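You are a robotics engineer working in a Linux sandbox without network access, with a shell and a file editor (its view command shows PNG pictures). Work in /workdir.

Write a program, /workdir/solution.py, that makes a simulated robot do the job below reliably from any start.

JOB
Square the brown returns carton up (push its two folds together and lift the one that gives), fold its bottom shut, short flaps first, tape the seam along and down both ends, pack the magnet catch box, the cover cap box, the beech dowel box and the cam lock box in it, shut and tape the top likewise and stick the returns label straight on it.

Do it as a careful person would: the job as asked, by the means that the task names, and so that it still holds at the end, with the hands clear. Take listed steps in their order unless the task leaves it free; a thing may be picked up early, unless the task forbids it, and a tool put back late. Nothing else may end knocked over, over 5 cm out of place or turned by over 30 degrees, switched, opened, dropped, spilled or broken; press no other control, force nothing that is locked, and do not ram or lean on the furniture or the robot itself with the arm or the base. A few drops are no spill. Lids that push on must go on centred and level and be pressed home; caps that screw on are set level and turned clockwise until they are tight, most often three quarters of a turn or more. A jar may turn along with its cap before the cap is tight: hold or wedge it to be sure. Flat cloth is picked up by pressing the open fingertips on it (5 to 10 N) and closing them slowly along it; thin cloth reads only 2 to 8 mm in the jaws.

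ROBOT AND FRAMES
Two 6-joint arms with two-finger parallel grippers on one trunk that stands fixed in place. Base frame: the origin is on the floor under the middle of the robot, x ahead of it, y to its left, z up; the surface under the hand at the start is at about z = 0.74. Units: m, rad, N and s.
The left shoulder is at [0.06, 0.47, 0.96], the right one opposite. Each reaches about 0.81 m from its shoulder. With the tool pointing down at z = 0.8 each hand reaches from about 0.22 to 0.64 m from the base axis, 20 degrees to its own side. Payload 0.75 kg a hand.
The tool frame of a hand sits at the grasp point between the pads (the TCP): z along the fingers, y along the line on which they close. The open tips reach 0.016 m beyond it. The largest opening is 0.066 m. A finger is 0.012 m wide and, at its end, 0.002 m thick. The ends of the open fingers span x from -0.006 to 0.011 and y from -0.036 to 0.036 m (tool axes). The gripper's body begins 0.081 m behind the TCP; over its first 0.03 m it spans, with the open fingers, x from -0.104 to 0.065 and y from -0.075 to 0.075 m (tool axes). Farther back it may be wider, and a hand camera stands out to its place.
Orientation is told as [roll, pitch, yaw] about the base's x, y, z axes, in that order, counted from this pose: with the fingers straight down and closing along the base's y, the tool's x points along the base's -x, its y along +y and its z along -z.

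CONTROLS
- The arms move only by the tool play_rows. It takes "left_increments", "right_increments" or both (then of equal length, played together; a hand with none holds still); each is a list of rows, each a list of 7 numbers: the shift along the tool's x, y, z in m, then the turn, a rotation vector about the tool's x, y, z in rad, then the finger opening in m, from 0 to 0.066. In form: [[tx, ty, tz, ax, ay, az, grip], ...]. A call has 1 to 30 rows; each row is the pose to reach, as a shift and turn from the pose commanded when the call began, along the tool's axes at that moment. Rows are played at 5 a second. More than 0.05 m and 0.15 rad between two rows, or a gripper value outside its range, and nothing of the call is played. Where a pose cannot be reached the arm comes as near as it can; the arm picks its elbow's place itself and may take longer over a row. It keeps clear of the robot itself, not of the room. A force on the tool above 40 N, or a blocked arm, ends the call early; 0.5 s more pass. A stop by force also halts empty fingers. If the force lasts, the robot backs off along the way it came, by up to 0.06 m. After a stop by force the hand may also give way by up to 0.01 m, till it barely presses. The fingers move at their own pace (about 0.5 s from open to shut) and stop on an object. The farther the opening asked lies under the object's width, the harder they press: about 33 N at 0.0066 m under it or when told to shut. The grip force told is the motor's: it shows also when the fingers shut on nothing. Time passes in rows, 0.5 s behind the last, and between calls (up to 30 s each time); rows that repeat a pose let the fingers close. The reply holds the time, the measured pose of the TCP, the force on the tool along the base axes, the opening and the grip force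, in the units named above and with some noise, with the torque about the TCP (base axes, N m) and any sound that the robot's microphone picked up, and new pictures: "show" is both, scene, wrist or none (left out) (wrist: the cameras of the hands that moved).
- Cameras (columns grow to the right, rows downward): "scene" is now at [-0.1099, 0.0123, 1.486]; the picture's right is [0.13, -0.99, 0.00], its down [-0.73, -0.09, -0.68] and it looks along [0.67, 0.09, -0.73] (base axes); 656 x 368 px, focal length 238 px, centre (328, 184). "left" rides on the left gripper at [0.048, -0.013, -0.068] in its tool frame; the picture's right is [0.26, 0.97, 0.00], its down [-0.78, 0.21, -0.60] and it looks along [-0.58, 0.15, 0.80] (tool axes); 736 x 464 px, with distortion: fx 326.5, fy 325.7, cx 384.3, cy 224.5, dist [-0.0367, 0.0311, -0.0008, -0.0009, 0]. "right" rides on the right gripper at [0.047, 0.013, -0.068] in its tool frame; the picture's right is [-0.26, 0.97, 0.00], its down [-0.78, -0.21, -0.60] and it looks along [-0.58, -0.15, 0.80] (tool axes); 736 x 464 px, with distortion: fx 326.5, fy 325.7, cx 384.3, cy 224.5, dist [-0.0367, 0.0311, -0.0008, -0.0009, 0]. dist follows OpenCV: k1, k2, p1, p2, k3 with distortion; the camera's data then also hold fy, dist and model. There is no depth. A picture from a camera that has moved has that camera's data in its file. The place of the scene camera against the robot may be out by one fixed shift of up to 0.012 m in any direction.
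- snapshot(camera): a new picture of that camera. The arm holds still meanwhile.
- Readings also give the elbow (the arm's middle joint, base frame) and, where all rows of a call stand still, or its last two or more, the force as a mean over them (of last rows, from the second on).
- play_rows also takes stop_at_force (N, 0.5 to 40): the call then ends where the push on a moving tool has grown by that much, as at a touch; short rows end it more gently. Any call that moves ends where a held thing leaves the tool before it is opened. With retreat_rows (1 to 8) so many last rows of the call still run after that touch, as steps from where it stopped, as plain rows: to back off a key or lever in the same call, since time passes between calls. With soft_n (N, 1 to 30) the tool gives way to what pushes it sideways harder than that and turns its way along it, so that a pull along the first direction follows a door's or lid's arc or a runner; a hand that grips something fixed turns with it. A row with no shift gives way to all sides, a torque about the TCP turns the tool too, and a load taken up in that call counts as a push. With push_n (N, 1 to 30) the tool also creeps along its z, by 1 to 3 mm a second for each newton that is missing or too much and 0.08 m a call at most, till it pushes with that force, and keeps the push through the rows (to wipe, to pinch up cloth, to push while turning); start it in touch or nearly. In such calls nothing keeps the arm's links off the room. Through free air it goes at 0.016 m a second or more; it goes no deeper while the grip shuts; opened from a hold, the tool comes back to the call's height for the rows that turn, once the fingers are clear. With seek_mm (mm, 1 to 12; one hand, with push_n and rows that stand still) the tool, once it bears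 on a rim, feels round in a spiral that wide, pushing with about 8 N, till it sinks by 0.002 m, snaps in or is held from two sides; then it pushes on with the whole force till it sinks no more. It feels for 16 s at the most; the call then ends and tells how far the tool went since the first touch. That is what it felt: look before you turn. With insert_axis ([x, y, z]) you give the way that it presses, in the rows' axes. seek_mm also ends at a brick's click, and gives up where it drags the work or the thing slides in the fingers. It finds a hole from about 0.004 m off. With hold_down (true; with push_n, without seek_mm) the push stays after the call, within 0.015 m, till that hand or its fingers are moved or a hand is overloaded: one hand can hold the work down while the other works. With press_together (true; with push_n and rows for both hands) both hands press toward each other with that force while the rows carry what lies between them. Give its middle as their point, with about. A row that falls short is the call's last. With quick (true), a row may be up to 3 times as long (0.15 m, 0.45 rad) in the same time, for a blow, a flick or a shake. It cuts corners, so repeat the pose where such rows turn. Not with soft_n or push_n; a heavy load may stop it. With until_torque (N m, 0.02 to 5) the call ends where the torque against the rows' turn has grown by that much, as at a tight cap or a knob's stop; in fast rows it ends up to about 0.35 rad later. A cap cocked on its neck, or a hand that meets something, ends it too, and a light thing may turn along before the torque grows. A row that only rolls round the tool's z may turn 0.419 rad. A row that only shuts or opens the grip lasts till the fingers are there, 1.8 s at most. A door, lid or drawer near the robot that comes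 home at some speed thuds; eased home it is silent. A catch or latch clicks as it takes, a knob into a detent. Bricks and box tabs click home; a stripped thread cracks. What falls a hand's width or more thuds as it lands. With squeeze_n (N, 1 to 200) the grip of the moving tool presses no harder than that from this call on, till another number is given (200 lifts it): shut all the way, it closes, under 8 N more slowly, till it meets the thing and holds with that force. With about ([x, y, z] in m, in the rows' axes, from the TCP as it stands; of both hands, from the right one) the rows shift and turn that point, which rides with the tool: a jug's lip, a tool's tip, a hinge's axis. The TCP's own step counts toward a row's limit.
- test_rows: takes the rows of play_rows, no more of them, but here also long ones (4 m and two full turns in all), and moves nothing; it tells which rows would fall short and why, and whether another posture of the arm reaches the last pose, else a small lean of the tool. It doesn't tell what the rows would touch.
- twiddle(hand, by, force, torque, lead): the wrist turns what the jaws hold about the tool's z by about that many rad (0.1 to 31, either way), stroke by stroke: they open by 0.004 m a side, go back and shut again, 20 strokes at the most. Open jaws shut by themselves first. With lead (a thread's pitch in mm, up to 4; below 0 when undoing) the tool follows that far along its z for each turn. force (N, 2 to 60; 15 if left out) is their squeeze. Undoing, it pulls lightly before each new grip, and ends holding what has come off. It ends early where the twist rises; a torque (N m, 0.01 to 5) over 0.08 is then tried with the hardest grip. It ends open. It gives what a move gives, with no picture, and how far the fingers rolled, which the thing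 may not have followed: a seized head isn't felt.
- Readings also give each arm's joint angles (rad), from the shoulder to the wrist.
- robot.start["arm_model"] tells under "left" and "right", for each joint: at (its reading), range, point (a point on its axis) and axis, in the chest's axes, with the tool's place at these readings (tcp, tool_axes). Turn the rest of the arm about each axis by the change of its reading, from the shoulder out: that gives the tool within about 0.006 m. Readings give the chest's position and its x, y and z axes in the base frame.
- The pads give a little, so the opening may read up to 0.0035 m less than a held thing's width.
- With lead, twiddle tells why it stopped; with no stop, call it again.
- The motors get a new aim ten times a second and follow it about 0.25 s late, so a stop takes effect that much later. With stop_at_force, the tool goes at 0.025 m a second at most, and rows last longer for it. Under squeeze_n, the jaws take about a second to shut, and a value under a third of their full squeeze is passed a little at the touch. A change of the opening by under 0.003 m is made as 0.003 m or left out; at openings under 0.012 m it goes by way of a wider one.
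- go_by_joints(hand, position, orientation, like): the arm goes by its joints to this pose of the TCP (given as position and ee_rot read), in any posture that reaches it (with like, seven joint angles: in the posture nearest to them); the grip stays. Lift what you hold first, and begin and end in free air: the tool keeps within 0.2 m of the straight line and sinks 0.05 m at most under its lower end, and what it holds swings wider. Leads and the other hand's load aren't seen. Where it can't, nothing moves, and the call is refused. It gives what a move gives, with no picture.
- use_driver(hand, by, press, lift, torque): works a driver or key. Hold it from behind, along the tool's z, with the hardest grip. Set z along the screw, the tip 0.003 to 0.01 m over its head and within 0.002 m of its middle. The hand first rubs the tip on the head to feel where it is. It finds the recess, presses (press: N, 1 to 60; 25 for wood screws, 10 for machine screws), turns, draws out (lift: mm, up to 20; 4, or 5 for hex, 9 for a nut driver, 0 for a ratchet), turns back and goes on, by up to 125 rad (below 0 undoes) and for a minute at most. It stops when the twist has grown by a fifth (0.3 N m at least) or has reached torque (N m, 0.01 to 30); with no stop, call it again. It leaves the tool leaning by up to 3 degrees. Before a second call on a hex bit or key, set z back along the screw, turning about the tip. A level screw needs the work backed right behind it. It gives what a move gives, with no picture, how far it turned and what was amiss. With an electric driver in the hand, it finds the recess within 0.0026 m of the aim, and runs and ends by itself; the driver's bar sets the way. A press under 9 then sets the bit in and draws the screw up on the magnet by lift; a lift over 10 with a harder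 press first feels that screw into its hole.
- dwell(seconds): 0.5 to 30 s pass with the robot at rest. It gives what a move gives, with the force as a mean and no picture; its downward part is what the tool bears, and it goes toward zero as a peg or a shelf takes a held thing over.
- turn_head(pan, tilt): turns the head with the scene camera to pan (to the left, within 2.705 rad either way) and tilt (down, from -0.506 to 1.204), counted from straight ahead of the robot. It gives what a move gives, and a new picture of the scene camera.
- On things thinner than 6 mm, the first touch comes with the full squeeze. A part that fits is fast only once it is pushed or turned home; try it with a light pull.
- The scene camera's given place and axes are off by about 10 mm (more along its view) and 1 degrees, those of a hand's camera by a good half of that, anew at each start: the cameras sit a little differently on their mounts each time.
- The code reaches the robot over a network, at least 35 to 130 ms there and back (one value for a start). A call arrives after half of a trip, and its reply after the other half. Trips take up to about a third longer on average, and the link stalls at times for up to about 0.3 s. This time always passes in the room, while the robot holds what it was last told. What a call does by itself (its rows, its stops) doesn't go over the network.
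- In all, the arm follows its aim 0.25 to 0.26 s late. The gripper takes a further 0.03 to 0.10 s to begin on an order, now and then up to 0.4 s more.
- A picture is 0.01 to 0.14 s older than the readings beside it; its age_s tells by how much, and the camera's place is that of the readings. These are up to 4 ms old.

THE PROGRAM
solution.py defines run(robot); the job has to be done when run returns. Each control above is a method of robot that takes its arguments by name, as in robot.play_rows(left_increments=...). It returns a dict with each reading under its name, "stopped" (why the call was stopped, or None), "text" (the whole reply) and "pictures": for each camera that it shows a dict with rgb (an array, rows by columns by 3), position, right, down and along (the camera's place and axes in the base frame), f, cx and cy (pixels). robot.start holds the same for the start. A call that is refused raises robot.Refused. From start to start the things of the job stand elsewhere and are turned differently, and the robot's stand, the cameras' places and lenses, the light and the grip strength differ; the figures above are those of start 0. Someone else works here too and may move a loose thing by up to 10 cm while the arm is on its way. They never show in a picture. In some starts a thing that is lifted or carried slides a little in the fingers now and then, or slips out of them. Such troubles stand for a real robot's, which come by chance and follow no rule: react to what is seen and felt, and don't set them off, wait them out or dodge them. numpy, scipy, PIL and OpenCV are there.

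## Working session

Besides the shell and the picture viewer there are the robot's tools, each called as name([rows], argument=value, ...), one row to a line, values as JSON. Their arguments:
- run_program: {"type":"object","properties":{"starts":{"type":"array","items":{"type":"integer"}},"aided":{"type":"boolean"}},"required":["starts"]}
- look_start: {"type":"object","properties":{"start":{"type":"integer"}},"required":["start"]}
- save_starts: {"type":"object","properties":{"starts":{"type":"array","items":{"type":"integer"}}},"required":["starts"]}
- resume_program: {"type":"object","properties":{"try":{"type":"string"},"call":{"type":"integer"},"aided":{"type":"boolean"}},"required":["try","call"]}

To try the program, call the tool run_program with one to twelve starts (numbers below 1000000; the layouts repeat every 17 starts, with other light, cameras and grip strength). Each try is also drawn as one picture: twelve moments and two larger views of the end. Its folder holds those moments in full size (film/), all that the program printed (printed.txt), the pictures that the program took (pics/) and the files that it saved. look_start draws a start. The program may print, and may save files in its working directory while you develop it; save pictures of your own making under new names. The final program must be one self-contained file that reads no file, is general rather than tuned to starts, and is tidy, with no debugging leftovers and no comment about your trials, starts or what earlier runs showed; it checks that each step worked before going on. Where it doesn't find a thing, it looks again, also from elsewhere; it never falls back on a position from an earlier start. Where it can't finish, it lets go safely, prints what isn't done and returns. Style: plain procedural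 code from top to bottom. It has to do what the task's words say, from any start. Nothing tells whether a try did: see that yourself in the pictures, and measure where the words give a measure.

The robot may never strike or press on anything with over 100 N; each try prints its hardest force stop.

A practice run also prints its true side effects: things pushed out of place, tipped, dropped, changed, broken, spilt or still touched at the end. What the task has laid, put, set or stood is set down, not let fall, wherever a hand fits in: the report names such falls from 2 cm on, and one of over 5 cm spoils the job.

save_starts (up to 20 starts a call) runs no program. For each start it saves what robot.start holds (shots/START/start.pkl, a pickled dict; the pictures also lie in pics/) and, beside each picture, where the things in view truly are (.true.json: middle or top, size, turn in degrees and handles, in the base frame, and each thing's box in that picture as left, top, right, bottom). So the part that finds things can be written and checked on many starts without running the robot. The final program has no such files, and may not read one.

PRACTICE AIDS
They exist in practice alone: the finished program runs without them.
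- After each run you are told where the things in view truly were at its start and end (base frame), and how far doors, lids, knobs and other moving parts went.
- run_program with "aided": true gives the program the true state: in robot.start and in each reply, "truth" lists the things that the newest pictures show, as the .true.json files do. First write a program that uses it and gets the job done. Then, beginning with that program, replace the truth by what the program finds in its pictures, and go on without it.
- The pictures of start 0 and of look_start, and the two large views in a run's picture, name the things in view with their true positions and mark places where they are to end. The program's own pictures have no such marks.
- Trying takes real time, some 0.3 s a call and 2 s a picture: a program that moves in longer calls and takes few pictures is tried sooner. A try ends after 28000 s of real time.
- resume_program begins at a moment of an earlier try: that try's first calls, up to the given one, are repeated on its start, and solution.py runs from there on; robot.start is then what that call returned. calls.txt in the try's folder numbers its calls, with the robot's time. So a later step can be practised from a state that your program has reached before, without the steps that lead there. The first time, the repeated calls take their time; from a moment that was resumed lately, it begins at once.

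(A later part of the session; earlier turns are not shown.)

```bash
cd /workdir; cat src/c_room.py src/d_find.py
```

```text
# ---------------------------------------------------------------- room to move

def block(frame, low, high):
    """A box between two corners given in a frame."""
    low, high = np.asarray(low, float), np.asarray(high, float)
    return inverse(frame @ pose((low + high) / 2)), np.abs(high - low) / 2


def corners(low, high, count=2):
    return np.stack(np.meshgrid(*np.linspace(low, high, count).T, indexing="ij"), -1).reshape(-1, 3)


def distance(points, blocks):
    """From the nearest of the points to the blocks, up to a tenth of a metre; negative inside."""
    low, high, nearest = points.min(axis=0), points.max(axis=0), 0.1
    for frame, half in blocks:
        if np.max(np.abs(put(frame, (low + high) / 2)) - np.abs(frame[:3, :3]) @ (high - low) / 2 - half) < nearest:
            beyond = np.abs(frame[:3, :3] @ points.T + frame[:3, 3:]) - half[:, None]
            nearest = min(nearest, np.min(np.sqrt(np.sum(np.maximum(beyond, 0) ** 2, axis=0)) + np.minimum(beyond.max(axis=0), 0)))
    return nearest


# The rail, the motor, the wrist and the two cameras, in the tool's frame.
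HAND_PARTS = [((-0.022, -0.075, -0.105), (0.022, 0.075, -0.081)), ((-0.03, -0.03, -0.14), (0.03, 0.03, -0.105)),
              ((-0.03, -0.03, -0.23), (0.03, 0.03, -0.14)), ((-0.104, -0.025, -0.145), (-0.03, 0.025, -0.105)),
              ((0.03, -0.03, -0.095), (0.065, 0.03, -0.07))]
HAND_POINTS = np.concatenate([corners(low, high, 3) for low, high in HAND_PARTS])
BONE_PARTS, BONE_GIRTH = np.repeat(np.linspace(0, 1, 7), 6)[:, None], np.tile(0.035 * np.r_[np.eye(3), -np.eye(3)], (7, 1))
PLATFORM = block(np.eye(4), (-1.0, -2.0, 0.0), (0.195, 2.0, 0.81))
FURNITURE = [PLATFORM, block(np.eye(4), (0.0, -2.0, 0.0), (2.0, 2.0, TABLE)),
             block(np.eye(4), (0.67, -0.3, 0.0), (1.0, 0.3, 1.05)), block(np.eye(4), (-1.0, -0.2, 0.0), (-0.04, 0.2, 2.0))]


def finger_points(opening):
    return np.concatenate([corners((-wide, -opening / 2 - thick, z), (wide, opening / 2 + thick, z))[::2]
                           for z, wide, thick in ((TIP, 0.006, 0.002), (-0.02, 0.017, 0.018), (-0.055, 0.027, 0.033))])


def arm_points(arm, q):
    """Points round the hand's body and the forearm, without the fingers."""
    joints, _, T = chain(arm, q + arm.error[:6])
    return np.concatenate([put(T, HAND_POINTS), joints[2] + BONE_PARTS * (joints[3] - joints[2]) + BONE_GIRTH])


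def hand_blocks(T):
    return [block(T, low, high) for low, high in HAND_PARTS]


def things(*besides):
    return [each for name, blocks in JOB.blocks.items() if name not in besides for each in blocks]


def obstacles(*besides):
    return FURNITURE + things(*besides)


def room_for(points, poses):
    """How well points of the carton keep clear of other things at all the poses, as a merit."""
    return distance(np.concatenate([put(T, points) for T in poses]), [PLATFORM] + things("carton")) / 0.015


def merit(arm, poses, blocks, to_beat=-1.0):
    """How well the arm can pass through the poses, from 1 (with ease) to under 0 (not at all), and its first posture."""
    choices, best = [postures(arm, T) for T in poses], (-math.inf, [None])
    for way in range(2 * all(choices)):
        path = np.array([each[way] for each in choices])
        if np.abs(np.diff(path, axis=0)).max(initial=0) < 1.2:
            ease = min(1.0, (leeway(path) - 0.03) / 0.3, (np.abs(path[:, 4] + arm.error[4]).min() - 0.08) / 0.25)
            best = max(best, (ease, path), key=lambda each: each[0])
    score, path = best
    if score > to_beat:
        points = np.concatenate([arm_points(arm, q) for q in path])
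        score = min(score, (distance(points, blocks) - 0.003) / 0.025)
        if score > to_beat and distance(points, [PLATFORM]) < 0.06:
            as_read = np.concatenate([put(chain(arm, q)[2], HAND_POINTS) for q in path])
            score = min(score, (distance(as_read, [PLATFORM]) - 0.02) / 0.02)
    return score, path[0]


def best_plan(arm, plans, blocks):
    """The merit, the plan (a list of poses) and the first posture of the best of the plans. Early ones are preferred."""
    best = (-math.inf, None, None)
    for plan in plans:
        to_beat = best[0] + 0.1 * (best[0] > 0)
        score, posture = merit(arm, plan, blocks, max(to_beat, 0))
        if score > to_beat:
            best = (score, plan, posture)
        if best[0] > 0.85:
            break
    return best


def choose(arm, plans, blocks, what):
    score, plan, posture = best_plan(arm, plans, blocks)
    log("   choose", arm.name, what, round(score, 2), [p is plan for p in plans].index(True) if plan else None)  #D
    if score <= 0:
        raise Trouble(f"the {arm.name} arm finds no way to {what}")
    return plan, posture


def raised(T, height):
    return shift(z=height) @ T


def arm_blocks(arm):
    """Blocks round an arm's hand, its forearm and what it holds."""
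    joints, axes, T = chain(arm, arm.q + arm.error[:6])
    along = unit(joints[3] - joints[2])
    forearm = pose(joints[2], np.column_stack([np.cross(axes[2], along), axes[2], along]))
    blocks = hand_blocks(T) + [block(forearm, (-0.035, -0.035, 0), (0.035, 0.035, FOREARM))]
    return blocks + ([block(T, arm.held.min(axis=0), arm.held.max(axis=0))] if len(arm.held) else [])


def clearance(arm, q, blocks):
    reaching = put(tool_at(arm, q), np.r_[finger_points(max(arm.grip, arm.width)), arm.held])
    return distance(np.r_[arm_points(arm, q), reaching], blocks)


def ways_out(arm, q):
    """A posture, and postures that have the tool higher or farther back."""
    T = tool_at(arm, q)
    inward = unit((arm.shoulder - T[:3, 3]) * (1, 1, 0))
    found = [posture_near(arm, pose(up * Z + back * inward) @ T @ shift(z=-behind), q)
             for up, back, behind in ((0.06, 0, 0), (0, 0, 0.07), (0.13, 0.02, 0), (0.07, 0, 0.07), (0.2, 0.06, 0))]
    found += [q + np.r_[change, 0, 0, 0] for change in ((0, -0.25, 0), (0, -0.5, 0), (0, -0.8, 0), (0, -0.55, 0.25),
                                                        (0.25, -0.45, 0), (-0.25, -0.45, 0), (0, -0.3, -0.4))]
    return [q] + [each for each in found if each is not None and leeway(each) > 0.03]


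def route(arm, goal):
    """The shortest list of postures that leads to the goal clear of everything."""
    blocks, start, known = obstacles() + arm_blocks(RIGHT if arm is LEFT else LEFT), arm.q, {}
    ends = [(clearance(arm, q, blocks), q) for q in (start, goal)]

    def spare(first, last):
        if (id(first), id(last)) not in known:
            known[id(first), id(last)] = min(
                clearance(arm, q, blocks) - min(0.03, *(room + 0.04 * np.abs(q - end).max() for room, end in ends))
                for q in joint_path([first, last], 0.1))
        return known[id(first), id(last)]

    outs, ins = ways_out(arm, start), ways_out(arm, goal)
    ways = [[start, first, last, goal] for first in outs for last in ins]
    best = (-math.inf, None)
    for way in sorted(ways, key=lambda way: np.linalg.norm(np.diff(way, axis=0) * (2, 2, 1.5, 1, 1, 0.5), axis=1).sum()):
        least = min(spare(*way[:2]), spare(*way[2:]))
        if least > best[0]:
            best = max(best, (min(least, spare(*way[1:3])), way), key=lambda each: each[0])
        if best[0] > -0.003:
            break
    stops = [q for before, q in zip(best[1], best[1][1:]) if q is not before]
    if len(stops) > 1 or best[0] < -0.003: log("    route", len(stops), round(best[0], 3), np.round([e[0] for e in ends], 3))  #D
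    if best[0] < -0.018:
        raise Trouble(f"the {arm.name} arm finds no free way")
    return stops


def swing(arm, T, posture=None):
    """Goes to a pose through free air."""
    q = best_posture(arm, [T])[1] if posture is None else posture
    if q is None or leeway(q) < 0:
        raise Trouble(f"the {arm.name} arm cannot reach {T[:3, 3].round(3)}")
    follow(arm, route(arm, q))


def parked(arm):
    return fingers((0.27, 0.42 * arm.side, 1.06), -20 * arm.side, 20)


def park(*arms):
    """Takes the arms out of the scene camera's view."""
    for arm in arms:
        if np.linalg.norm(twist_of(inverse(parked(arm)) @ arm.goal)) > 0.02:
            swing(arm, parked(arm))
            go_by_joints(arm, arm.aim)


def best_place(preferred, tests):
    """The merit and the place on the table near a preferred one at which the worst of the tests comes out best."""
    moves = [(x, y, turn) for x in np.arange(-4, 5) * 0.015 for y in np.arange(-7, 8) * 0.02 for turn in range(-21, 22, 7)]
    costs = np.linalg.norm(np.multiply(moves, (5.0, 3.0, 0.018)), axis=1)
    best, tests = (-0.5, -math.inf, None), list(tests)
    for cost, (x, y, turn) in sorted(zip(costs, moves)):
        place, score = shift(x, y) @ preferred @ spin(Z, turn), 0.5
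        if score - cost <= best[0]:
            break
        for test in tests:
            score = min(score, test(place))
            if score <= max(0, best[0] + cost):
                tests.insert(0, tests.pop(tests.index(test)))
                break
        else:
            best = (score - cost, score, place)
    return best[1:]


# ---------------------------------------------------------------- fitting outlines

def drops(image, pixels, normals, reach, least):
    """For each pixel the way along its normal to the best drop of the image within reach, near ones preferred."""
    step = max(0.5, reach / 24)
    ways = np.arange(-reach - 3 * step, reach + 3.5 * step, step)
    profile = sample(image, pixels[:, None] + normals[:, None] * ways[:, None])
    drop = np.nan_to_num(profile[:, :-4] - profile[:, 4:])
    before, here, after, ways = drop[:, :-2], drop[:, 1:-1], drop[:, 2:], ways[3:-3]
    worth = np.where((here >= before) & (here > after) & (here > least), here / (1 + (1.5 * ways / reach) ** 2), 0)
    best = np.arange(len(pixels)), worth.argmax(axis=1)
    peak = 0.5 * (after - before)[best] / np.maximum((2 * here - before - after)[best], 1e-6)
    return np.where(worth[best] > 0, ways[best[1]] + step * peak, np.nan)


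def fit_outline(view, image, outline_at, sizes, reaches, least, sides_at=None):
    """Fits the unknowns of an outline to where the image drops. Gives them and the share of the outline that fits.

    sides_at may tell for each point on which side the outside lies, or with 0 that it does not show.
    """
    x, share = np.zeros(len(sizes)), 0.0
    for reach in reaches:
        points, ahead = outline_at(x)
        sides = sides_at(x) if sides_at else np.ones(len(points))
        pixels = project(view, points)
        normals = normals_at(pixels, project(view, ahead)) * sides[:, None]
        shown = np.flatnonzero((sides != 0) & np.isfinite(sample(image, pixels)))
        ways = drops(image, pixels[shown], normals[shown], reach, least)
        good, ways = shown[np.isfinite(ways)], ways[np.isfinite(ways)]
        if len(good) < 12:
            return x, 0.0

        def misfit(unknowns):
            return np.sum((project(view, outline_at(unknowns)[0][good]) - pixels[good]) * normals[good], axis=1) - ways

        x = solve(misfit, sizes, reach / 5, guess=x)[0]
        share = np.sum(np.abs(misfit(x)) < 0.4 * reach) / len(shown)
    return x, share


def first_hit(origin, rays, blocks):
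    """How far along each ray the first of the blocks lies, in lengths of the ray."""
    nearest = np.full(len(rays), np.inf)
    for frame, half in blocks:
        start, along = put(frame, origin), rays @ frame[:3, :3].T + 1e-12
        ends = (np.stack([-half, half])[:, None] - start) / along
        enter, leave = ends.min(axis=0).max(axis=1), ends.max(axis=0).min(axis=1)
        nearest = np.where((enter < leave) & (leave > 0), np.minimum(nearest, enter), nearest)
    return nearest


def block_edges(blocks, spacing):
    """Points along the edges of the blocks, and a point a little farther on for each."""
    found = [np.array(outline([(corner, corner + 2 * half * axis) for axis in np.eye(3) if half @ axis > spacing
                               for corner in corners(-half, half) if corner @ axis < 0], spacing)) for _, half in blocks]
    return lambda moved: np.concatenate([put(inverse(frame), each) for (frame, _), each in zip(moved, found)], axis=1)


def silhouette_sides(view, points, ahead, blocks, hiding):
    """For points on the edges of blocks, on which side the camera sees past all of them, or 0."""
    eye = view.camera[:3, 3]
    aside = np.cross(ahead - points, points - eye)
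    aside *= 0.0004 / np.linalg.norm(aside, axis=1, keepdims=True)
    left, right = (np.isinf(first_hit(eye, points + way * aside - eye, blocks)) for way in (1, -1))
    return (1.0 * right - left) * (first_hit(eye, points - eye, hiding) > 1)


def robot_blocks():
    """What of the robot may hide things from the scene camera."""
    return [PLATFORM] + [each for arm in ARMS for each in arm_blocks(arm) + [
        block(arm.pose, (-0.02, -arm.width / 2 - 0.02, -0.08), (0.02, arm.width / 2 + 0.02, TIP))]]


def rectangle(low, high, z=0.0):
    ring = [(low[0], low[1], z), (high[0], low[1], z), (high[0], high[1], z), (low[0], high[1], z)]
    return list(zip(ring, ring[1:] + ring[:1]))


def cylinder(middle, radius, half):
    return np.array([middle + put(spin(Z, turn), (radius, 0, z)) for turn in range(0, 360, 15) for z in (-half, half)])


def rounded_box(low, high, radius):
    ball = [radius * unit(way) for way in corners((-1, -1, -1), (1, 1, 1), 4)]
    return np.concatenate([corner + ball for corner in corners(np.add(low, radius), np.subtract(high, radius))])


def silhouette(view, frame, body):
    """The outline, as the camera sees it, of a convex body whose corners are given in a frame."""
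    ring = body[cv2.convexHull(project(view, put(frame, body)).astype(np.float32), clockwise=True, returnPoints=False)[:, 0]]
    return [pair for pair in zip(ring, np.roll(ring, -1, axis=0)) if np.linalg.norm(pair[1] - pair[0]) > 0.001]


def fit_rigid(view, image, frame, segments, sizes, reach, least):
    """Fits the pose of a frame that carries an outline, looking so far for it. Gives the pose and the share that fits."""
    points, ahead = outline(segments, 0.003)
    first = reach * view.lens[0, 0] / np.linalg.norm(put(frame, points.mean(axis=0)) - view.camera[:3, 3])
    x, share = fit_outline(view, image, lambda x: put(frame @ nudge(x), np.array([points, ahead])), np.array(sizes),
                           np.geomspace(max(first, 3), 3, 5), least)
    return frame @ nudge(x), share


def spot(view, parts, centre, half, height, step, yaws, count=1):
    """The scores and poses of the best matches of a level pattern. Each part is an image and a test for its area."""
    tops = [from_above(view, image.astype(np.float32), centre, (half, half), height, step) for image, _ in parts]
    grid, places = np.stack(np.meshgrid(*[np.arange(-60, 61) * step] * 2, indexing="ij"), -1), tops[0][1]
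    scores = []
    for yaw in yaws:
        areas = [inside(*np.moveaxis(grid @ spin(Z, yaw)[:2, :2], -1, 0)).astype(np.float32) for _, inside in parts]
        scores.append(np.prod([np.maximum(cv2.filter2D(np.nan_to_num(top), -1, area / area.sum(), borderType=cv2.BORDER_CONSTANT), 0)
                               for (top, _), area in zip(tops, areas)], axis=0))
    scores, found = np.array(scores), []
    for _ in range(count):
        turn, *place = np.unravel_index(scores.argmax(), scores.shape)
        found.append((scores.max() ** (1 / len(parts)), pose(places[tuple(place)]) @ spin(Z, yaws[turn])))
        scores[:, np.linalg.norm(places - places[tuple(place)], axis=-1) < 0.042] = 0
    return found


def within(half, outer=None):
    """The test for a rectangle about the origin, or for the band between it and a margin outside it."""
    def test(u, v):
        beyond = np.maximum(np.abs(u) - half[0], np.abs(v) - half[1])
        return beyond < 0 if outer is None else (beyond > 0) & (beyond < outer)
    return test


def look_at(arm, target, distance_off, attempt=0):
    """Looks down at a target between the open fingers, from another side at each attempt. Gives the view, or None."""
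    bearing = math.degrees(math.atan2(*(target - arm.shoulder)[1::-1]))
    views = [[aiming(arm, target - distance_off * (spin(Z, bearing + side) @ spin(Y, 90 - slant))[:3, 0], target, bearing + 180 + turn)]
             for slant in (8, 20, 35) for side in (0, 50, -50)[attempt % 3:] for turn in (side, side + 180)]
    score, plan, posture = best_plan(arm, views, obstacles())
    if score <= 0:
        return None
    arm.grip = OPEN
    swing(arm, plan[0], posture)
    return look(arm)


def find(arm, what, spot_in, sight_in, middle, last=None):
    """Finds a thing exactly with a hand camera: where the scene camera suggests, where it last was, or anywhere."""
    for attempt in range(3):
        places = [put(rough, middle) for rough in spot_in(look(), (0.42, 0.0), 0.75) + [last] if rough is not None]
        for place in places + [vec(0.45, aside * arm.side, TABLE) for aside in (0.25, 0.55)] * (attempt > 0):
            view = look_at(arm, place, 0.3 + 0.04 * attempt, attempt)
            for rough in spot_in(view, place[:2], 0.25) if view else []:
                thing = sight_in(view, rough)
                if thing is not None:
                    return thing
        park(*ARMS)
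    raise Trouble(f"the {what} is not to be seen")


def close_in(arm, thing, hold, sight, stops):
    """Takes the hand to its hold on a thing by way of stops, at each of which it finds the thing anew.

    The hold and the stops are given in the thing's frame. Gives the thing's pose.
    """
    for stop in stops:
        move(arm, thing @ stop, speed=0.08)
        thing = sight(look(arm), thing)
        if thing is None:
            raise Lost("a thing is no longer where it was seen")
    move(arm, thing @ stops[-1], thing @ hold, speed=0.05)
    settle(arm)
    return thing


def empty_hand(arm):
    arm.point, arm.load, arm.held = np.zeros(3), (0.0, np.zeros(3)), np.zeros((0, 3))


def either(found, otherwise):
    return otherwise if found is None else found
```

```bash
cd /workdir; cat src/e_fold.py src/f_flaps.py
```

```text
# ---------------------------------------------------------------- the carton

# A stand is a frame on the table under the carton's middle, with x along its length, toward the left hand.
LENGTH, WIDTH, CARD, FLAP = 0.21, 0.15, 0.004, 0.076
LONG_WALL, SHORT_WALL = 0.101, 0.094
END, TOP = LENGTH / 2 + CARD, CARD / 2
UPRIGHT, LYING, UPSIDE_DOWN = 0, 90, 180


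def middle_height(roll, skew=0.0):
    """The height of the carton's middle as it rests on the table, rolled about its length from upright."""
    up, across = math.cos(math.radians(roll)), abs(math.sin(math.radians(roll)))
    return across * (WIDTH / 2 * math.cos(math.radians(skew)) + CARD) + abs(up) * (LONG_WALL / 2 + (CARD / 2 if up > 0 else FLAP))


def carton_at(stand, roll, lift=0.0, skew=0.0):
    return stand @ shift(z=middle_height(roll, skew) + lift) @ spin(X, roll)


def carton_blocks(frame, skew, flaps):
    """The walls and flaps about the carton's middle.

    flaps has a row of angles for the top and one for the bottom: the two long flaps, then the two short ones.
    """
    blocks = []
    for wall, side in enumerate((-1, 1, -1, 1)):
        if wall < 2:
            face, span, height = spin(Z, -skew) @ shift(y=side * WIDTH / 2) @ spin(Z, skew + 90 * side), LENGTH, LONG_WALL
        else:
            face, span, height = shift(side * LENGTH / 2) @ spin(Z, 90 - 90 * side - skew), WIDTH, SHORT_WALL
        blocks.append(block(frame @ face, (0, -span / 2, -height / 2), (CARD, span / 2, height / 2)))
        for end, angle in zip((0, 180), flaps[:, wall]):
            hinge = frame @ face @ spin(X, end) @ shift(CARD / 2, 0, height / 2) @ spin(Y, -angle)
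            blocks.append(block(hinge, (-CARD / 2, 0.002 - span / 2, 0), (CARD / 2, span / 2 - 0.002, FLAP)))
    return blocks


def carton_points(roll):
    """Points on the edges of the walls and flaps, in the frame of the stand."""
    blocks = carton_blocks(carton_at(np.eye(4), roll, skew=JOB.skew), JOB.skew, JOB.flaps)
    return block_edges(blocks, 0.012)(blocks)[0]


def note_carton(stand, roll):
    JOB.stand, JOB.roll, points = stand, roll % 360, carton_points(roll)
    JOB.blocks["carton"] = [block(stand, points.min(axis=0), points.max(axis=0))]


def upper_flaps():
    """The angles of the flaps that are uppermost; writing to them changes what is known of the carton."""
    return JOB.flaps[int(JOB.roll == UPSIDE_DOWN)]


def spot_carton(view, roll, skew):
    """The stand, to a centimetre, near the known one at which the carton's outline best parts card from the rest."""
    vote, best = np.clip(4 * (hue(view) - 0.6), -1, 1), (-math.inf, None)
    moves = corners((-0.14, -0.14, 0), (0.14, 0.14, 0), 29)[::29]
    for turn in range(-48, 49, 8):
        stand = JOB.stand @ spin(Z, turn)
        blocks = carton_blocks(carton_at(stand, roll, skew=skew), skew, JOB.flaps)
        points, ahead = block_edges(blocks, 0.012)(blocks)
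        sides = silhouette_sides(view, points, ahead, blocks, [])
        normals = (normals_at(project(view, points), project(view, ahead)) * sides[:, None])[sides != 0]
        pixels = project(view, points[sides != 0] + moves[:, None])
        score = np.nan_to_num(sample(vote, pixels - 3 * normals) - sample(vote, pixels + 3 * normals)).mean(axis=1)
        score -= 0.5 * np.linalg.norm(moves, axis=1) + 0.002 * abs(turn)
        best = max(best, (score.max(), pose(moves[score.argmax()]) @ stand), key=lambda each: each[0])
    return best[1]


def sight_carton(view, roll, skew, loose):
    """Fits the carton. Gives the share of its outline that fits, and its stand, roll, skew and flaps."""
    def unpack(x):
        return stand @ shift(x[0], x[1]) @ spin(Z, x[2]), roll, skew + x[3], JOB.flaps + x[4:].reshape(2, 4)

    def blocks_at(x):
        moved, _, skewed, flaps = unpack(x)
        return carton_blocks(carton_at(moved, roll, skew=skewed), skewed, flaps)

    stand, play = spot_carton(view, roll, skew), np.full((2, 4), 0.5)
    play[int(roll == UPSIDE_DOWN)] = loose
    edges, hiding = block_edges(blocks_at(np.zeros(12)), 0.006), robot_blocks()
    sizes = np.r_[0.02, 0.02, 10, 2 + 6 * (roll == LYING), play.ravel()]
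    x, share = fit_outline(view, warmth(view), lambda x: edges(blocks_at(x)), sizes, (8, 6, 4, 2.5, 2), 10,
                           lambda x: silhouette_sides(view, *edges(blocks_at(x)), blocks_at(x), hiding))
    compare_carton(*unpack(x), share)  #D
    return share, *unpack(x)


def see_carton(loose=1.0, others=()):
    """Finds the carton anew, and its upper flaps within about so many degrees. Gives how far it had moved.

    Where it does not look as expected, the other pairs of roll and skew are tried as well.
    """
    for _ in range(3):
        view = look()
        found = [sight_carton(view, JOB.roll, JOB.skew, loose)]
        found += [sight_carton(view, *other, loose) for other in others if found[0][0] < 0.85]
        share, stand, roll, skew, flaps = max(found, key=lambda each: each[0])
        if share > 0.55:
            moved = np.abs(put(stand, (END * X, -END * X)) - put(JOB.stand, (END * X, -END * X))).max()
            JOB.skew, JOB.flaps = skew, flaps
            note_carton(stand, roll)
            return moved
        take(JOB.robot.dwell(seconds=1.0))
    raise Trouble("the carton is not to be seen as it should stand")


def check_carton_stayed():
    if see_carton() > 0.008:
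        raise Lost("the carton has been moved")


def both(plans, part, squeeze=0.0, along=X, speed=0.08):
    """Takes both hands through a part of their plans, pressing toward each other."""
    glide(*((arm, plan[part], -squeeze * arm.side * along) for arm, plan in zip(ARMS, plans)), speed=speed)


def together(found, room=1.0):
    """The merit, the plans and the first postures of what was found for each arm."""
    return min(room, *(each[0] for each in found)), [each[1] for each in found], [each[2] for each in found]


def take_places(planned, grips, what):
    """Brings both hands to the beginnings of their plans."""
    score, plans, starts = planned
    log("   places", what, round(score, 2))  #D
    if score <= 0:
        raise Trouble(f"the arms find no way to {what}")
    for arm, plan, posture, grip in zip(ARMS, plans, starts, grips):
        arm.grip = grip
        swing(arm, plan[0], posture)
    return plans


# ---------------------------------------------------------------- squaring up

FLAT_POINTS = outline(rectangle((-0.127, -0.255), (0.127, 0.105), 0.005), 0.012)[0]
FOLD_GRIPS = (OPEN, 0.015)

# The opening angle, the tilt, the two hands' leans, the part of the way to the goal, and the squeeze.
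SQUARING = [(18, 0, 25, 30, 0, 19), (35, 0.5, 25, 30, 0.05, 11), (60, 1, 30, 30, 0.55, 6), (85, 1, 42, 30, 1, 4),
            (105, 15, 50, 35, 1, 3), (137, 42, 60, 40, 1, 3.5), (105, 12, 50, 35, 1, 1.5), (90, 0, 44, 30, 1, 0)]


def see_flat(near=None):
    """The flat carton's pose as the scene camera sees it, near a pose or anywhere; None where it does not lie flat."""
    view = look()
    flat = spot_flat_carton(view) if near is None else near
    sight = None if flat is None else sight_flat_carton(view, flat, 8)
    if sight:
        def moved(x):
            return flat @ nudge((x[0], x[1], 0, 0, 0, x[2]))

        def misfit(x):
            return sight[1] @ twist_of(inverse(moved(x) @ sight[0]) @ view.camera)

        x = solve(misfit, vec(0.1, 0.1, 0.5), 15.0, rounds=2)[0]
        log("    flat", fmt(moved(x)[:2, 3], 1, 3), "%.1f" % yaw_of(moved(x)), "misfit %.1f" % np.linalg.norm(misfit(x)), "ERR", fmt((moved(x) - true_flat())[:2, 3], 1000) if true_carton()[0] is not None else "")  #D
        return moved(x) if np.linalg.norm(misfit(x)) < 15 else None


def check_flat_stayed(flat):
    seen = see_flat(flat)
    if seen is None or np.abs(put(seen, FLAT_POINTS) - put(flat, FLAT_POINTS)).max() > 0.006:
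        raise Lost("the carton has been moved")


def front_corner(point, heading, lean):
    """The leaning fingers' pose with the leading corners of their tips at a point."""
    return fingers(point, heading, lean) @ shift(x=0.006)


def at_fold(arm, flat, gap, height):
    """The arm's fingertips on the table beside the flat carton's fold on its side."""
    if arm is LEFT:
        return flat @ front_corner((0, LENGTH / 2 + gap, 0.005 + height), -90, 25)
    return flat @ front_corner((-0.02, -LENGTH / 2 - WIDTH - gap, 0.006 + height), 90, 30)


def fold_grips(flat, angle, tilt, left_lean, right_lean):
    """Both hands' poses at the folds, with the carton opened to an angle and tilted up on its lower right edge."""
    edge = vec(0, -LENGTH / 2, CARD + 0.003)
    left = edge + LENGTH * spin(X, tilt)[:3, 1] + 0.002 * Z
    right = edge - WIDTH * spin(X, tilt - angle)[:3, 1] - 0.02 * X
    return flat @ front_corner(left, -90, left_lean), flat @ front_corner(right, 90, right_lean)


def plan_at_folds(ways):
    """The merit of a way for each hand, for the fingers as well as for the arms."""
    room = min(distance(np.concatenate([put(T, finger_points(grip)) for T in way]), things("carton"))
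               for way, grip in zip(ways, FOLD_GRIPS))
    return together([best_plan(arm, [way], obstacles("carton")) for arm, way in zip(ARMS, ways)], room / 0.015)


def plan_breaking(flat):
    return plan_at_folds([[at_fold(arm, flat, *stop) for stop in ((0.012, 0.08), (0.008, 0.03), (0.006, 0))] for arm in ARMS])


def plan_opening(flat, goal):
    return plan_at_folds(list(zip(*(fold_grips(blend(flat, goal, key[4]), *key[:4]) for key in SQUARING))))


def plan_dragging(flat, goal):
    """Both hands' fingertips flat on the flat carton, to draw it over the table."""
    def option(arm, spot, heading, roll):
        way = [blend(flat, goal, part) @ fingers(spot, heading, 4, roll) for part in (0, 0.33, 0.67, 1)]
        return [raised(way[0], 0.05), *way, raised(way[-1], 0.06)]

    spots = {"left": (-0.01, 0.06, 0.009), "right": (-0.01, -0.18, 0.013)}
    return together([best_plan(arm, [option(arm, spots[arm.name], -heading * arm.side, 0) for heading in (60, 90, 30)],
                               obstacles("carton")) for arm in ARMS])


def drag_flat(flat, goal):
    plans = take_places(plan_dragging(flat, goal), (0.04, 0.04), "draw the flat carton clear")
    check_flat_stayed(flat)
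    both(plans, slice(1, 2), speed=0.04)
    glide(*((arm, [plan[1]] * 3, -7 * Z) for arm, plan in zip(ARMS, plans)))
    glide(*((arm, plan[2:-1]) for arm, plan in zip(ARMS, plans)), speed=0.04)
    both([[plan[-2], plan[-2], plan[-1]] for plan in plans], slice(None))
    park(LEFT, RIGHT)


def break_open(flat, squeeze):
    """Pushes the flat carton's two folds together and lifts the right one, which gives."""
    plans, inward = take_places(plan_breaking(flat), FOLD_GRIPS, "get at the carton's folds"), flat[:3, 1]
    check_flat_stayed(flat)
    both(plans, slice(1, None), speed=0.06)
    left, right, lifted = at_fold(LEFT, flat, 0, 0), at_fold(RIGHT, flat, 0, 0), at_fold(RIGHT, flat, 0, 0.011)
    glide((LEFT, [left], -3 * Z), (RIGHT, [right], -3 * Z), speed=0.02)
    glide((LEFT, [left] * 4, -4 * Z - 10 * inward), (RIGHT, [right] * 4, -3 * Z + 10 * inward))
    glide((LEFT, [left] * 3), (RIGHT, [lifted] * 3, 10 * inward), speed=0.03)
    glide((LEFT, [left] * 3, -5 * Z - squeeze * inward), (RIGHT, [lifted] * 3, squeeze * inward))
    glide((LEFT, [left]), (RIGHT, [at_fold(RIGHT, flat, -0.005, 0.045)]), speed=0.02)


def open_past_square(flat, goal, keys):
    """Takes the folds through the keys, well past square, so that the carton springs back square."""
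    for before, after in zip(keys, keys[1:]):
        grips = [fold_grips(blend(flat, goal, key[4]), *key[:4]) for key in np.linspace(before, after, 5)[1:]]
        along = unit(put(grips[-1][0], TIP * Z) - put(grips[-1][1], TIP * Z))
        both(list(zip(*grips)), slice(None), after[5], along, 0.06)
        if after[0] > 130:
            peek("over")  #D
            take(JOB.robot.dwell(seconds=5))
        if after[0] == 85: peek("phi%d" % after[0])  #D
    away = [shift(*(0.02 * arm.side * goal[:3, 1] + 0.01 * Z)) @ arm.goal for arm in ARMS]
    both([[T] for T in away], slice(None), speed=0.05)
    glide((LEFT, [shift(y=0.03, z=0.15) @ away[0]]), (RIGHT, [raised(away[1], 0.06)]), speed=0.2)
    JOB.skew = -1.5
    note_carton(goal @ spin(Z, 90), LYING)


# ---------------------------------------------------------------- moving the carton

def clasp(arm, spot, bearing, twirl):
    """The open fingertips flat on the short wall at the arm's end, the hand tilted a little toward a bearing."""
    return (pose(arm.side * END * X + spot) @ spin(X, bearing) @ spin(Z, 90 + 90 * arm.side) @ shift(-0.0007)
            @ fingers((0, 0, 0), 0, 83, twirl))


def cage(arm, diagonal, roll, lean, twirl):
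    """The open fingers astride an upright corner at the arm's end."""
    upright = spin(X, -roll) @ spin(Z, 90 - 90 * arm.side)
    corner = upright @ shift(END, diagonal * (WIDTH / 2 + CARD), 0.025) @ spin(Z, 45 * diagonal)
    return corner @ fingers((0.006 * math.cos(math.radians(lean)) - OPEN / 2, 0, 0), 180, lean, twirl)


def plan_carrying(way, grips, outward, leeway_out):
    """Plans for both hands to come in along the outward line, take the carton through a list of poses, and leave."""
    found = []
    for arm in ARMS:
        out, options = pose(arm.side * leeway_out * outward), []
        for grip in grips(arm):
            options.append([way[0] @ out @ grip, *(carton @ grip for carton in way), way[-1] @ out @ grip,
                            raised(way[-1] @ out @ grip, 0.01)])
        found.append(best_plan(arm, options, obstacles("carton")))
    room = room_for(put(inverse(carton_at(np.eye(4), UPRIGHT)), carton_points(UPRIGHT)), way[2:])
    return together(found, room)


def plan_turn(start, first_roll, goal, last_roll):
    """A quarter turn about the carton's length, held between the hands by its short walls."""
    way = [carton_at(blend(start, goal, part), first_roll + (last_roll - first_roll) * part, 0.015)
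           for part in np.linspace(0, 1, 9)]
    way = [carton_at(start, first_roll), *way, carton_at(goal, last_roll, 0.003)]
    up = sum(spin(X, -roll)[:3, 2] for roll in (first_roll, last_roll))
    spot = up * (0, 0.033, 0.036 if up[2] > 0 else 0.005)
    return plan_carrying(way, lambda arm: [clasp(arm, spot, offset - (first_roll + last_roll) / 2, twirl)
                                           for offset in (45, -45, 30, -30) for twirl in (0, 180)], X, 0.022)


def plan_slide(start, goal, roll):
    """A slide on the table, with the hands astride opposite corners. Flaps that stand up need them to lean well."""
    way = [carton_at(blend(start, goal, part), roll) for part in np.linspace(0, 1, 7)]
    leans = (55, 47, 40, 62) + (32, 25) * (JOB.flaps[int(roll == UPSIDE_DOWN)].min() > 80)
    return max((plan_carrying(way, lambda arm: [cage(arm, diagonal, roll, lean, 0) for lean in leans],
                              spin(X, -roll)[:3, :3] @ unit((1, diagonal, 0)), 0.025) for diagonal in (-1, 1)),
               key=lambda each: each[0])


def carry(planned, squeeze, what):
    plans = take_places(planned, (OPEN, OPEN), what)
    check_carton_stayed()
    first, last = (unit(plans[0][k][:3, 3] - plans[0][k + step][:3, 3]) for k, step in ((0, 1), (-2, -1)))
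    both(plans, slice(1, 2), speed=0.04)
    both([[plan[1]] * 3 for plan in plans], slice(None), squeeze, first)
    both(plans, slice(2, -3), squeeze, last)
    both(plans, slice(-3, -2), squeeze, last, 0.03)
    both([[plan[-3]] * 3 for plan in plans], slice(None))
    both(plans, slice(-2, None), speed=0.06)


def turn_carton(stand, roll):
    before = JOB.roll
    carry(plan_turn(JOB.stand, before, stand, roll), 8, "turn the carton")
    note_carton(stand, roll)
    see_carton(others=[(before, JOB.skew)])
    if JOB.roll == before:
        raise Trouble("the carton has not turned over")


def slide_carton(stand):
    carry(plan_slide(JOB.stand, stand, JOB.roll), 4, "slide the carton")
    note_carton(stand, JOB.roll)
    see_carton()


# ---------------------------------------------------------------- the flaps

LONG, SHORT = slice(0, 2), slice(2, 4)


def rim(stand=None, roll=None):
    """The frame amid the hinges of the long flaps that are uppermost."""
    stand, roll = (JOB.stand, JOB.roll) if stand is None else (stand, roll)
    return stand @ shift(z=middle_height(roll) + LONG_WALL / 2)


def long_hinge(top, side):
    """The frame of a long flap's hinge, with x outward and z up."""
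    return top @ spin(Z, 90 * side) @ shift(x=(WIDTH + CARD) / 2)


def short_hinge(top, side):
    return top @ spin(Z, 90 - 90 * side) @ shift((LENGTH + CARD) / 2, 0, (SHORT_WALL - LONG_WALL) / 2)


def on_flap(hinge, angle, radius, skew, lean, roll, gap=0.0):
    """The fingertips on the outer face of a flap that is folded in by an angle."""
    return hinge @ fingers(put(spin(Y, -angle), (CARD + gap, 0, radius)), 180 + skew, lean, roll)


def plan_pair(options_for):
    """The best plans for both hands, the right one clear of the left."""
    found, blocks = [], obstacles("carton")
    for arm in ARMS:
        found.append(best_plan(arm, options_for(arm), blocks))
        blocks = blocks + [each for T in (found[0][1] or [])[4:-4:3] for each in hand_blocks(T)]
    return together(found)


def there_and_back(first, way, lift):
    """A plan that leads to a way and along it, comes back by four poses, and rises from there."""
    return [first, *way, *way[-2:-6:-1], raised(way[-5], lift)]


def plan_spreading(top):
    def option(arm, lean, skew):
        way = [on_flap(long_hinge(top, -arm.side), angle, 0.05, skew, lean, 0, -0.012) for angle in range(18, -79, -12)]
        return there_and_back(raised(way[0], 0.05), way, 0.05)
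    return plan_pair(lambda arm: [option(arm, *each) for each in ((30, 90), (30, 110), (40, 90), (30, 70))])


def plan_short_folds(top):
    def option(arm, roll):
        hinge = short_hinge(top, arm.side)
        way = [on_flap(hinge, angle, 0.045, 0, np.interp(angle, (90, 135, 180), (20, 10, -5)), roll)
               for angle in np.linspace(0, 165, 9)]
        return there_and_back(on_flap(hinge, 0, 0.05, 0, 20, roll, 0.022), way, 0.085)
    return plan_pair(lambda arm: [option(arm, roll) for roll in (90, -90)])


def plan_long_folds(top, first):
    """Plans to fold in the long flaps, which stand at the first angle."""
    def option(arm, *stance):
        hinge = long_hinge(top, -arm.side)
        way = [on_flap(hinge, angle, np.interp(angle, (-30, 0), (0.055, 0.04)), *stance)
               for angle in (*np.linspace(first, 30, 4), 45, 60, 75, 88, 97)]
        return there_and_back(on_flap(hinge, first, 0.06, *stance, 0.032), way, 0.04)
    return plan_pair(lambda arm: [option(arm, skew, lean, roll) for lean in (40, 50) for skew in (30, 0, -30, 45, -45)
                                  for roll in (180, 90, -90)])


def bend_flaps(planned, force, what, which, angle):
    """Takes both hands through their plans, letting the creases set halfway, and looks for the flaps near an angle.

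    The hands go step by step, since the carton slides away from one that gets ahead.
    """
    plans = take_places(planned, (0.0, 0.0), what)
    check_carton_stayed()
    both(plans, slice(1, 2), speed=0.04)
    for k in range(2, len(plans[0]) - 5):
        glide(*((arm, [plan[k]], force * unit((plan[k] - plan[k - 1])[:3, 3])) for arm, plan in zip(ARMS, plans)), speed=0.04)
    peek("bent")  #D
    take(JOB.robot.dwell(seconds=5))
    both(plans, slice(-5, None), speed=0.06)
    upper_flaps()[which] = angle
    note_carton(JOB.stand, JOB.roll)
    park(LEFT, RIGHT)
    see_carton(12)


def spread_long_flaps():
    """Bends the long flaps outward, so that the hand fits in between them."""
    bend_flaps(plan_spreading(rim()), 0, "spread the flaps", LONG, -33)


def fold_short_flaps():
    """Folds the short flaps well past level, so that they spring back to level."""
    bend_flaps(plan_short_folds(rim()), 0, "fold the short flaps", SHORT, 90)


def fold_long_flaps():
    bend_flaps(plan_long_folds(rim(), upper_flaps()[LONG].min()), 6, "fold the long flaps", LONG, 52)
```

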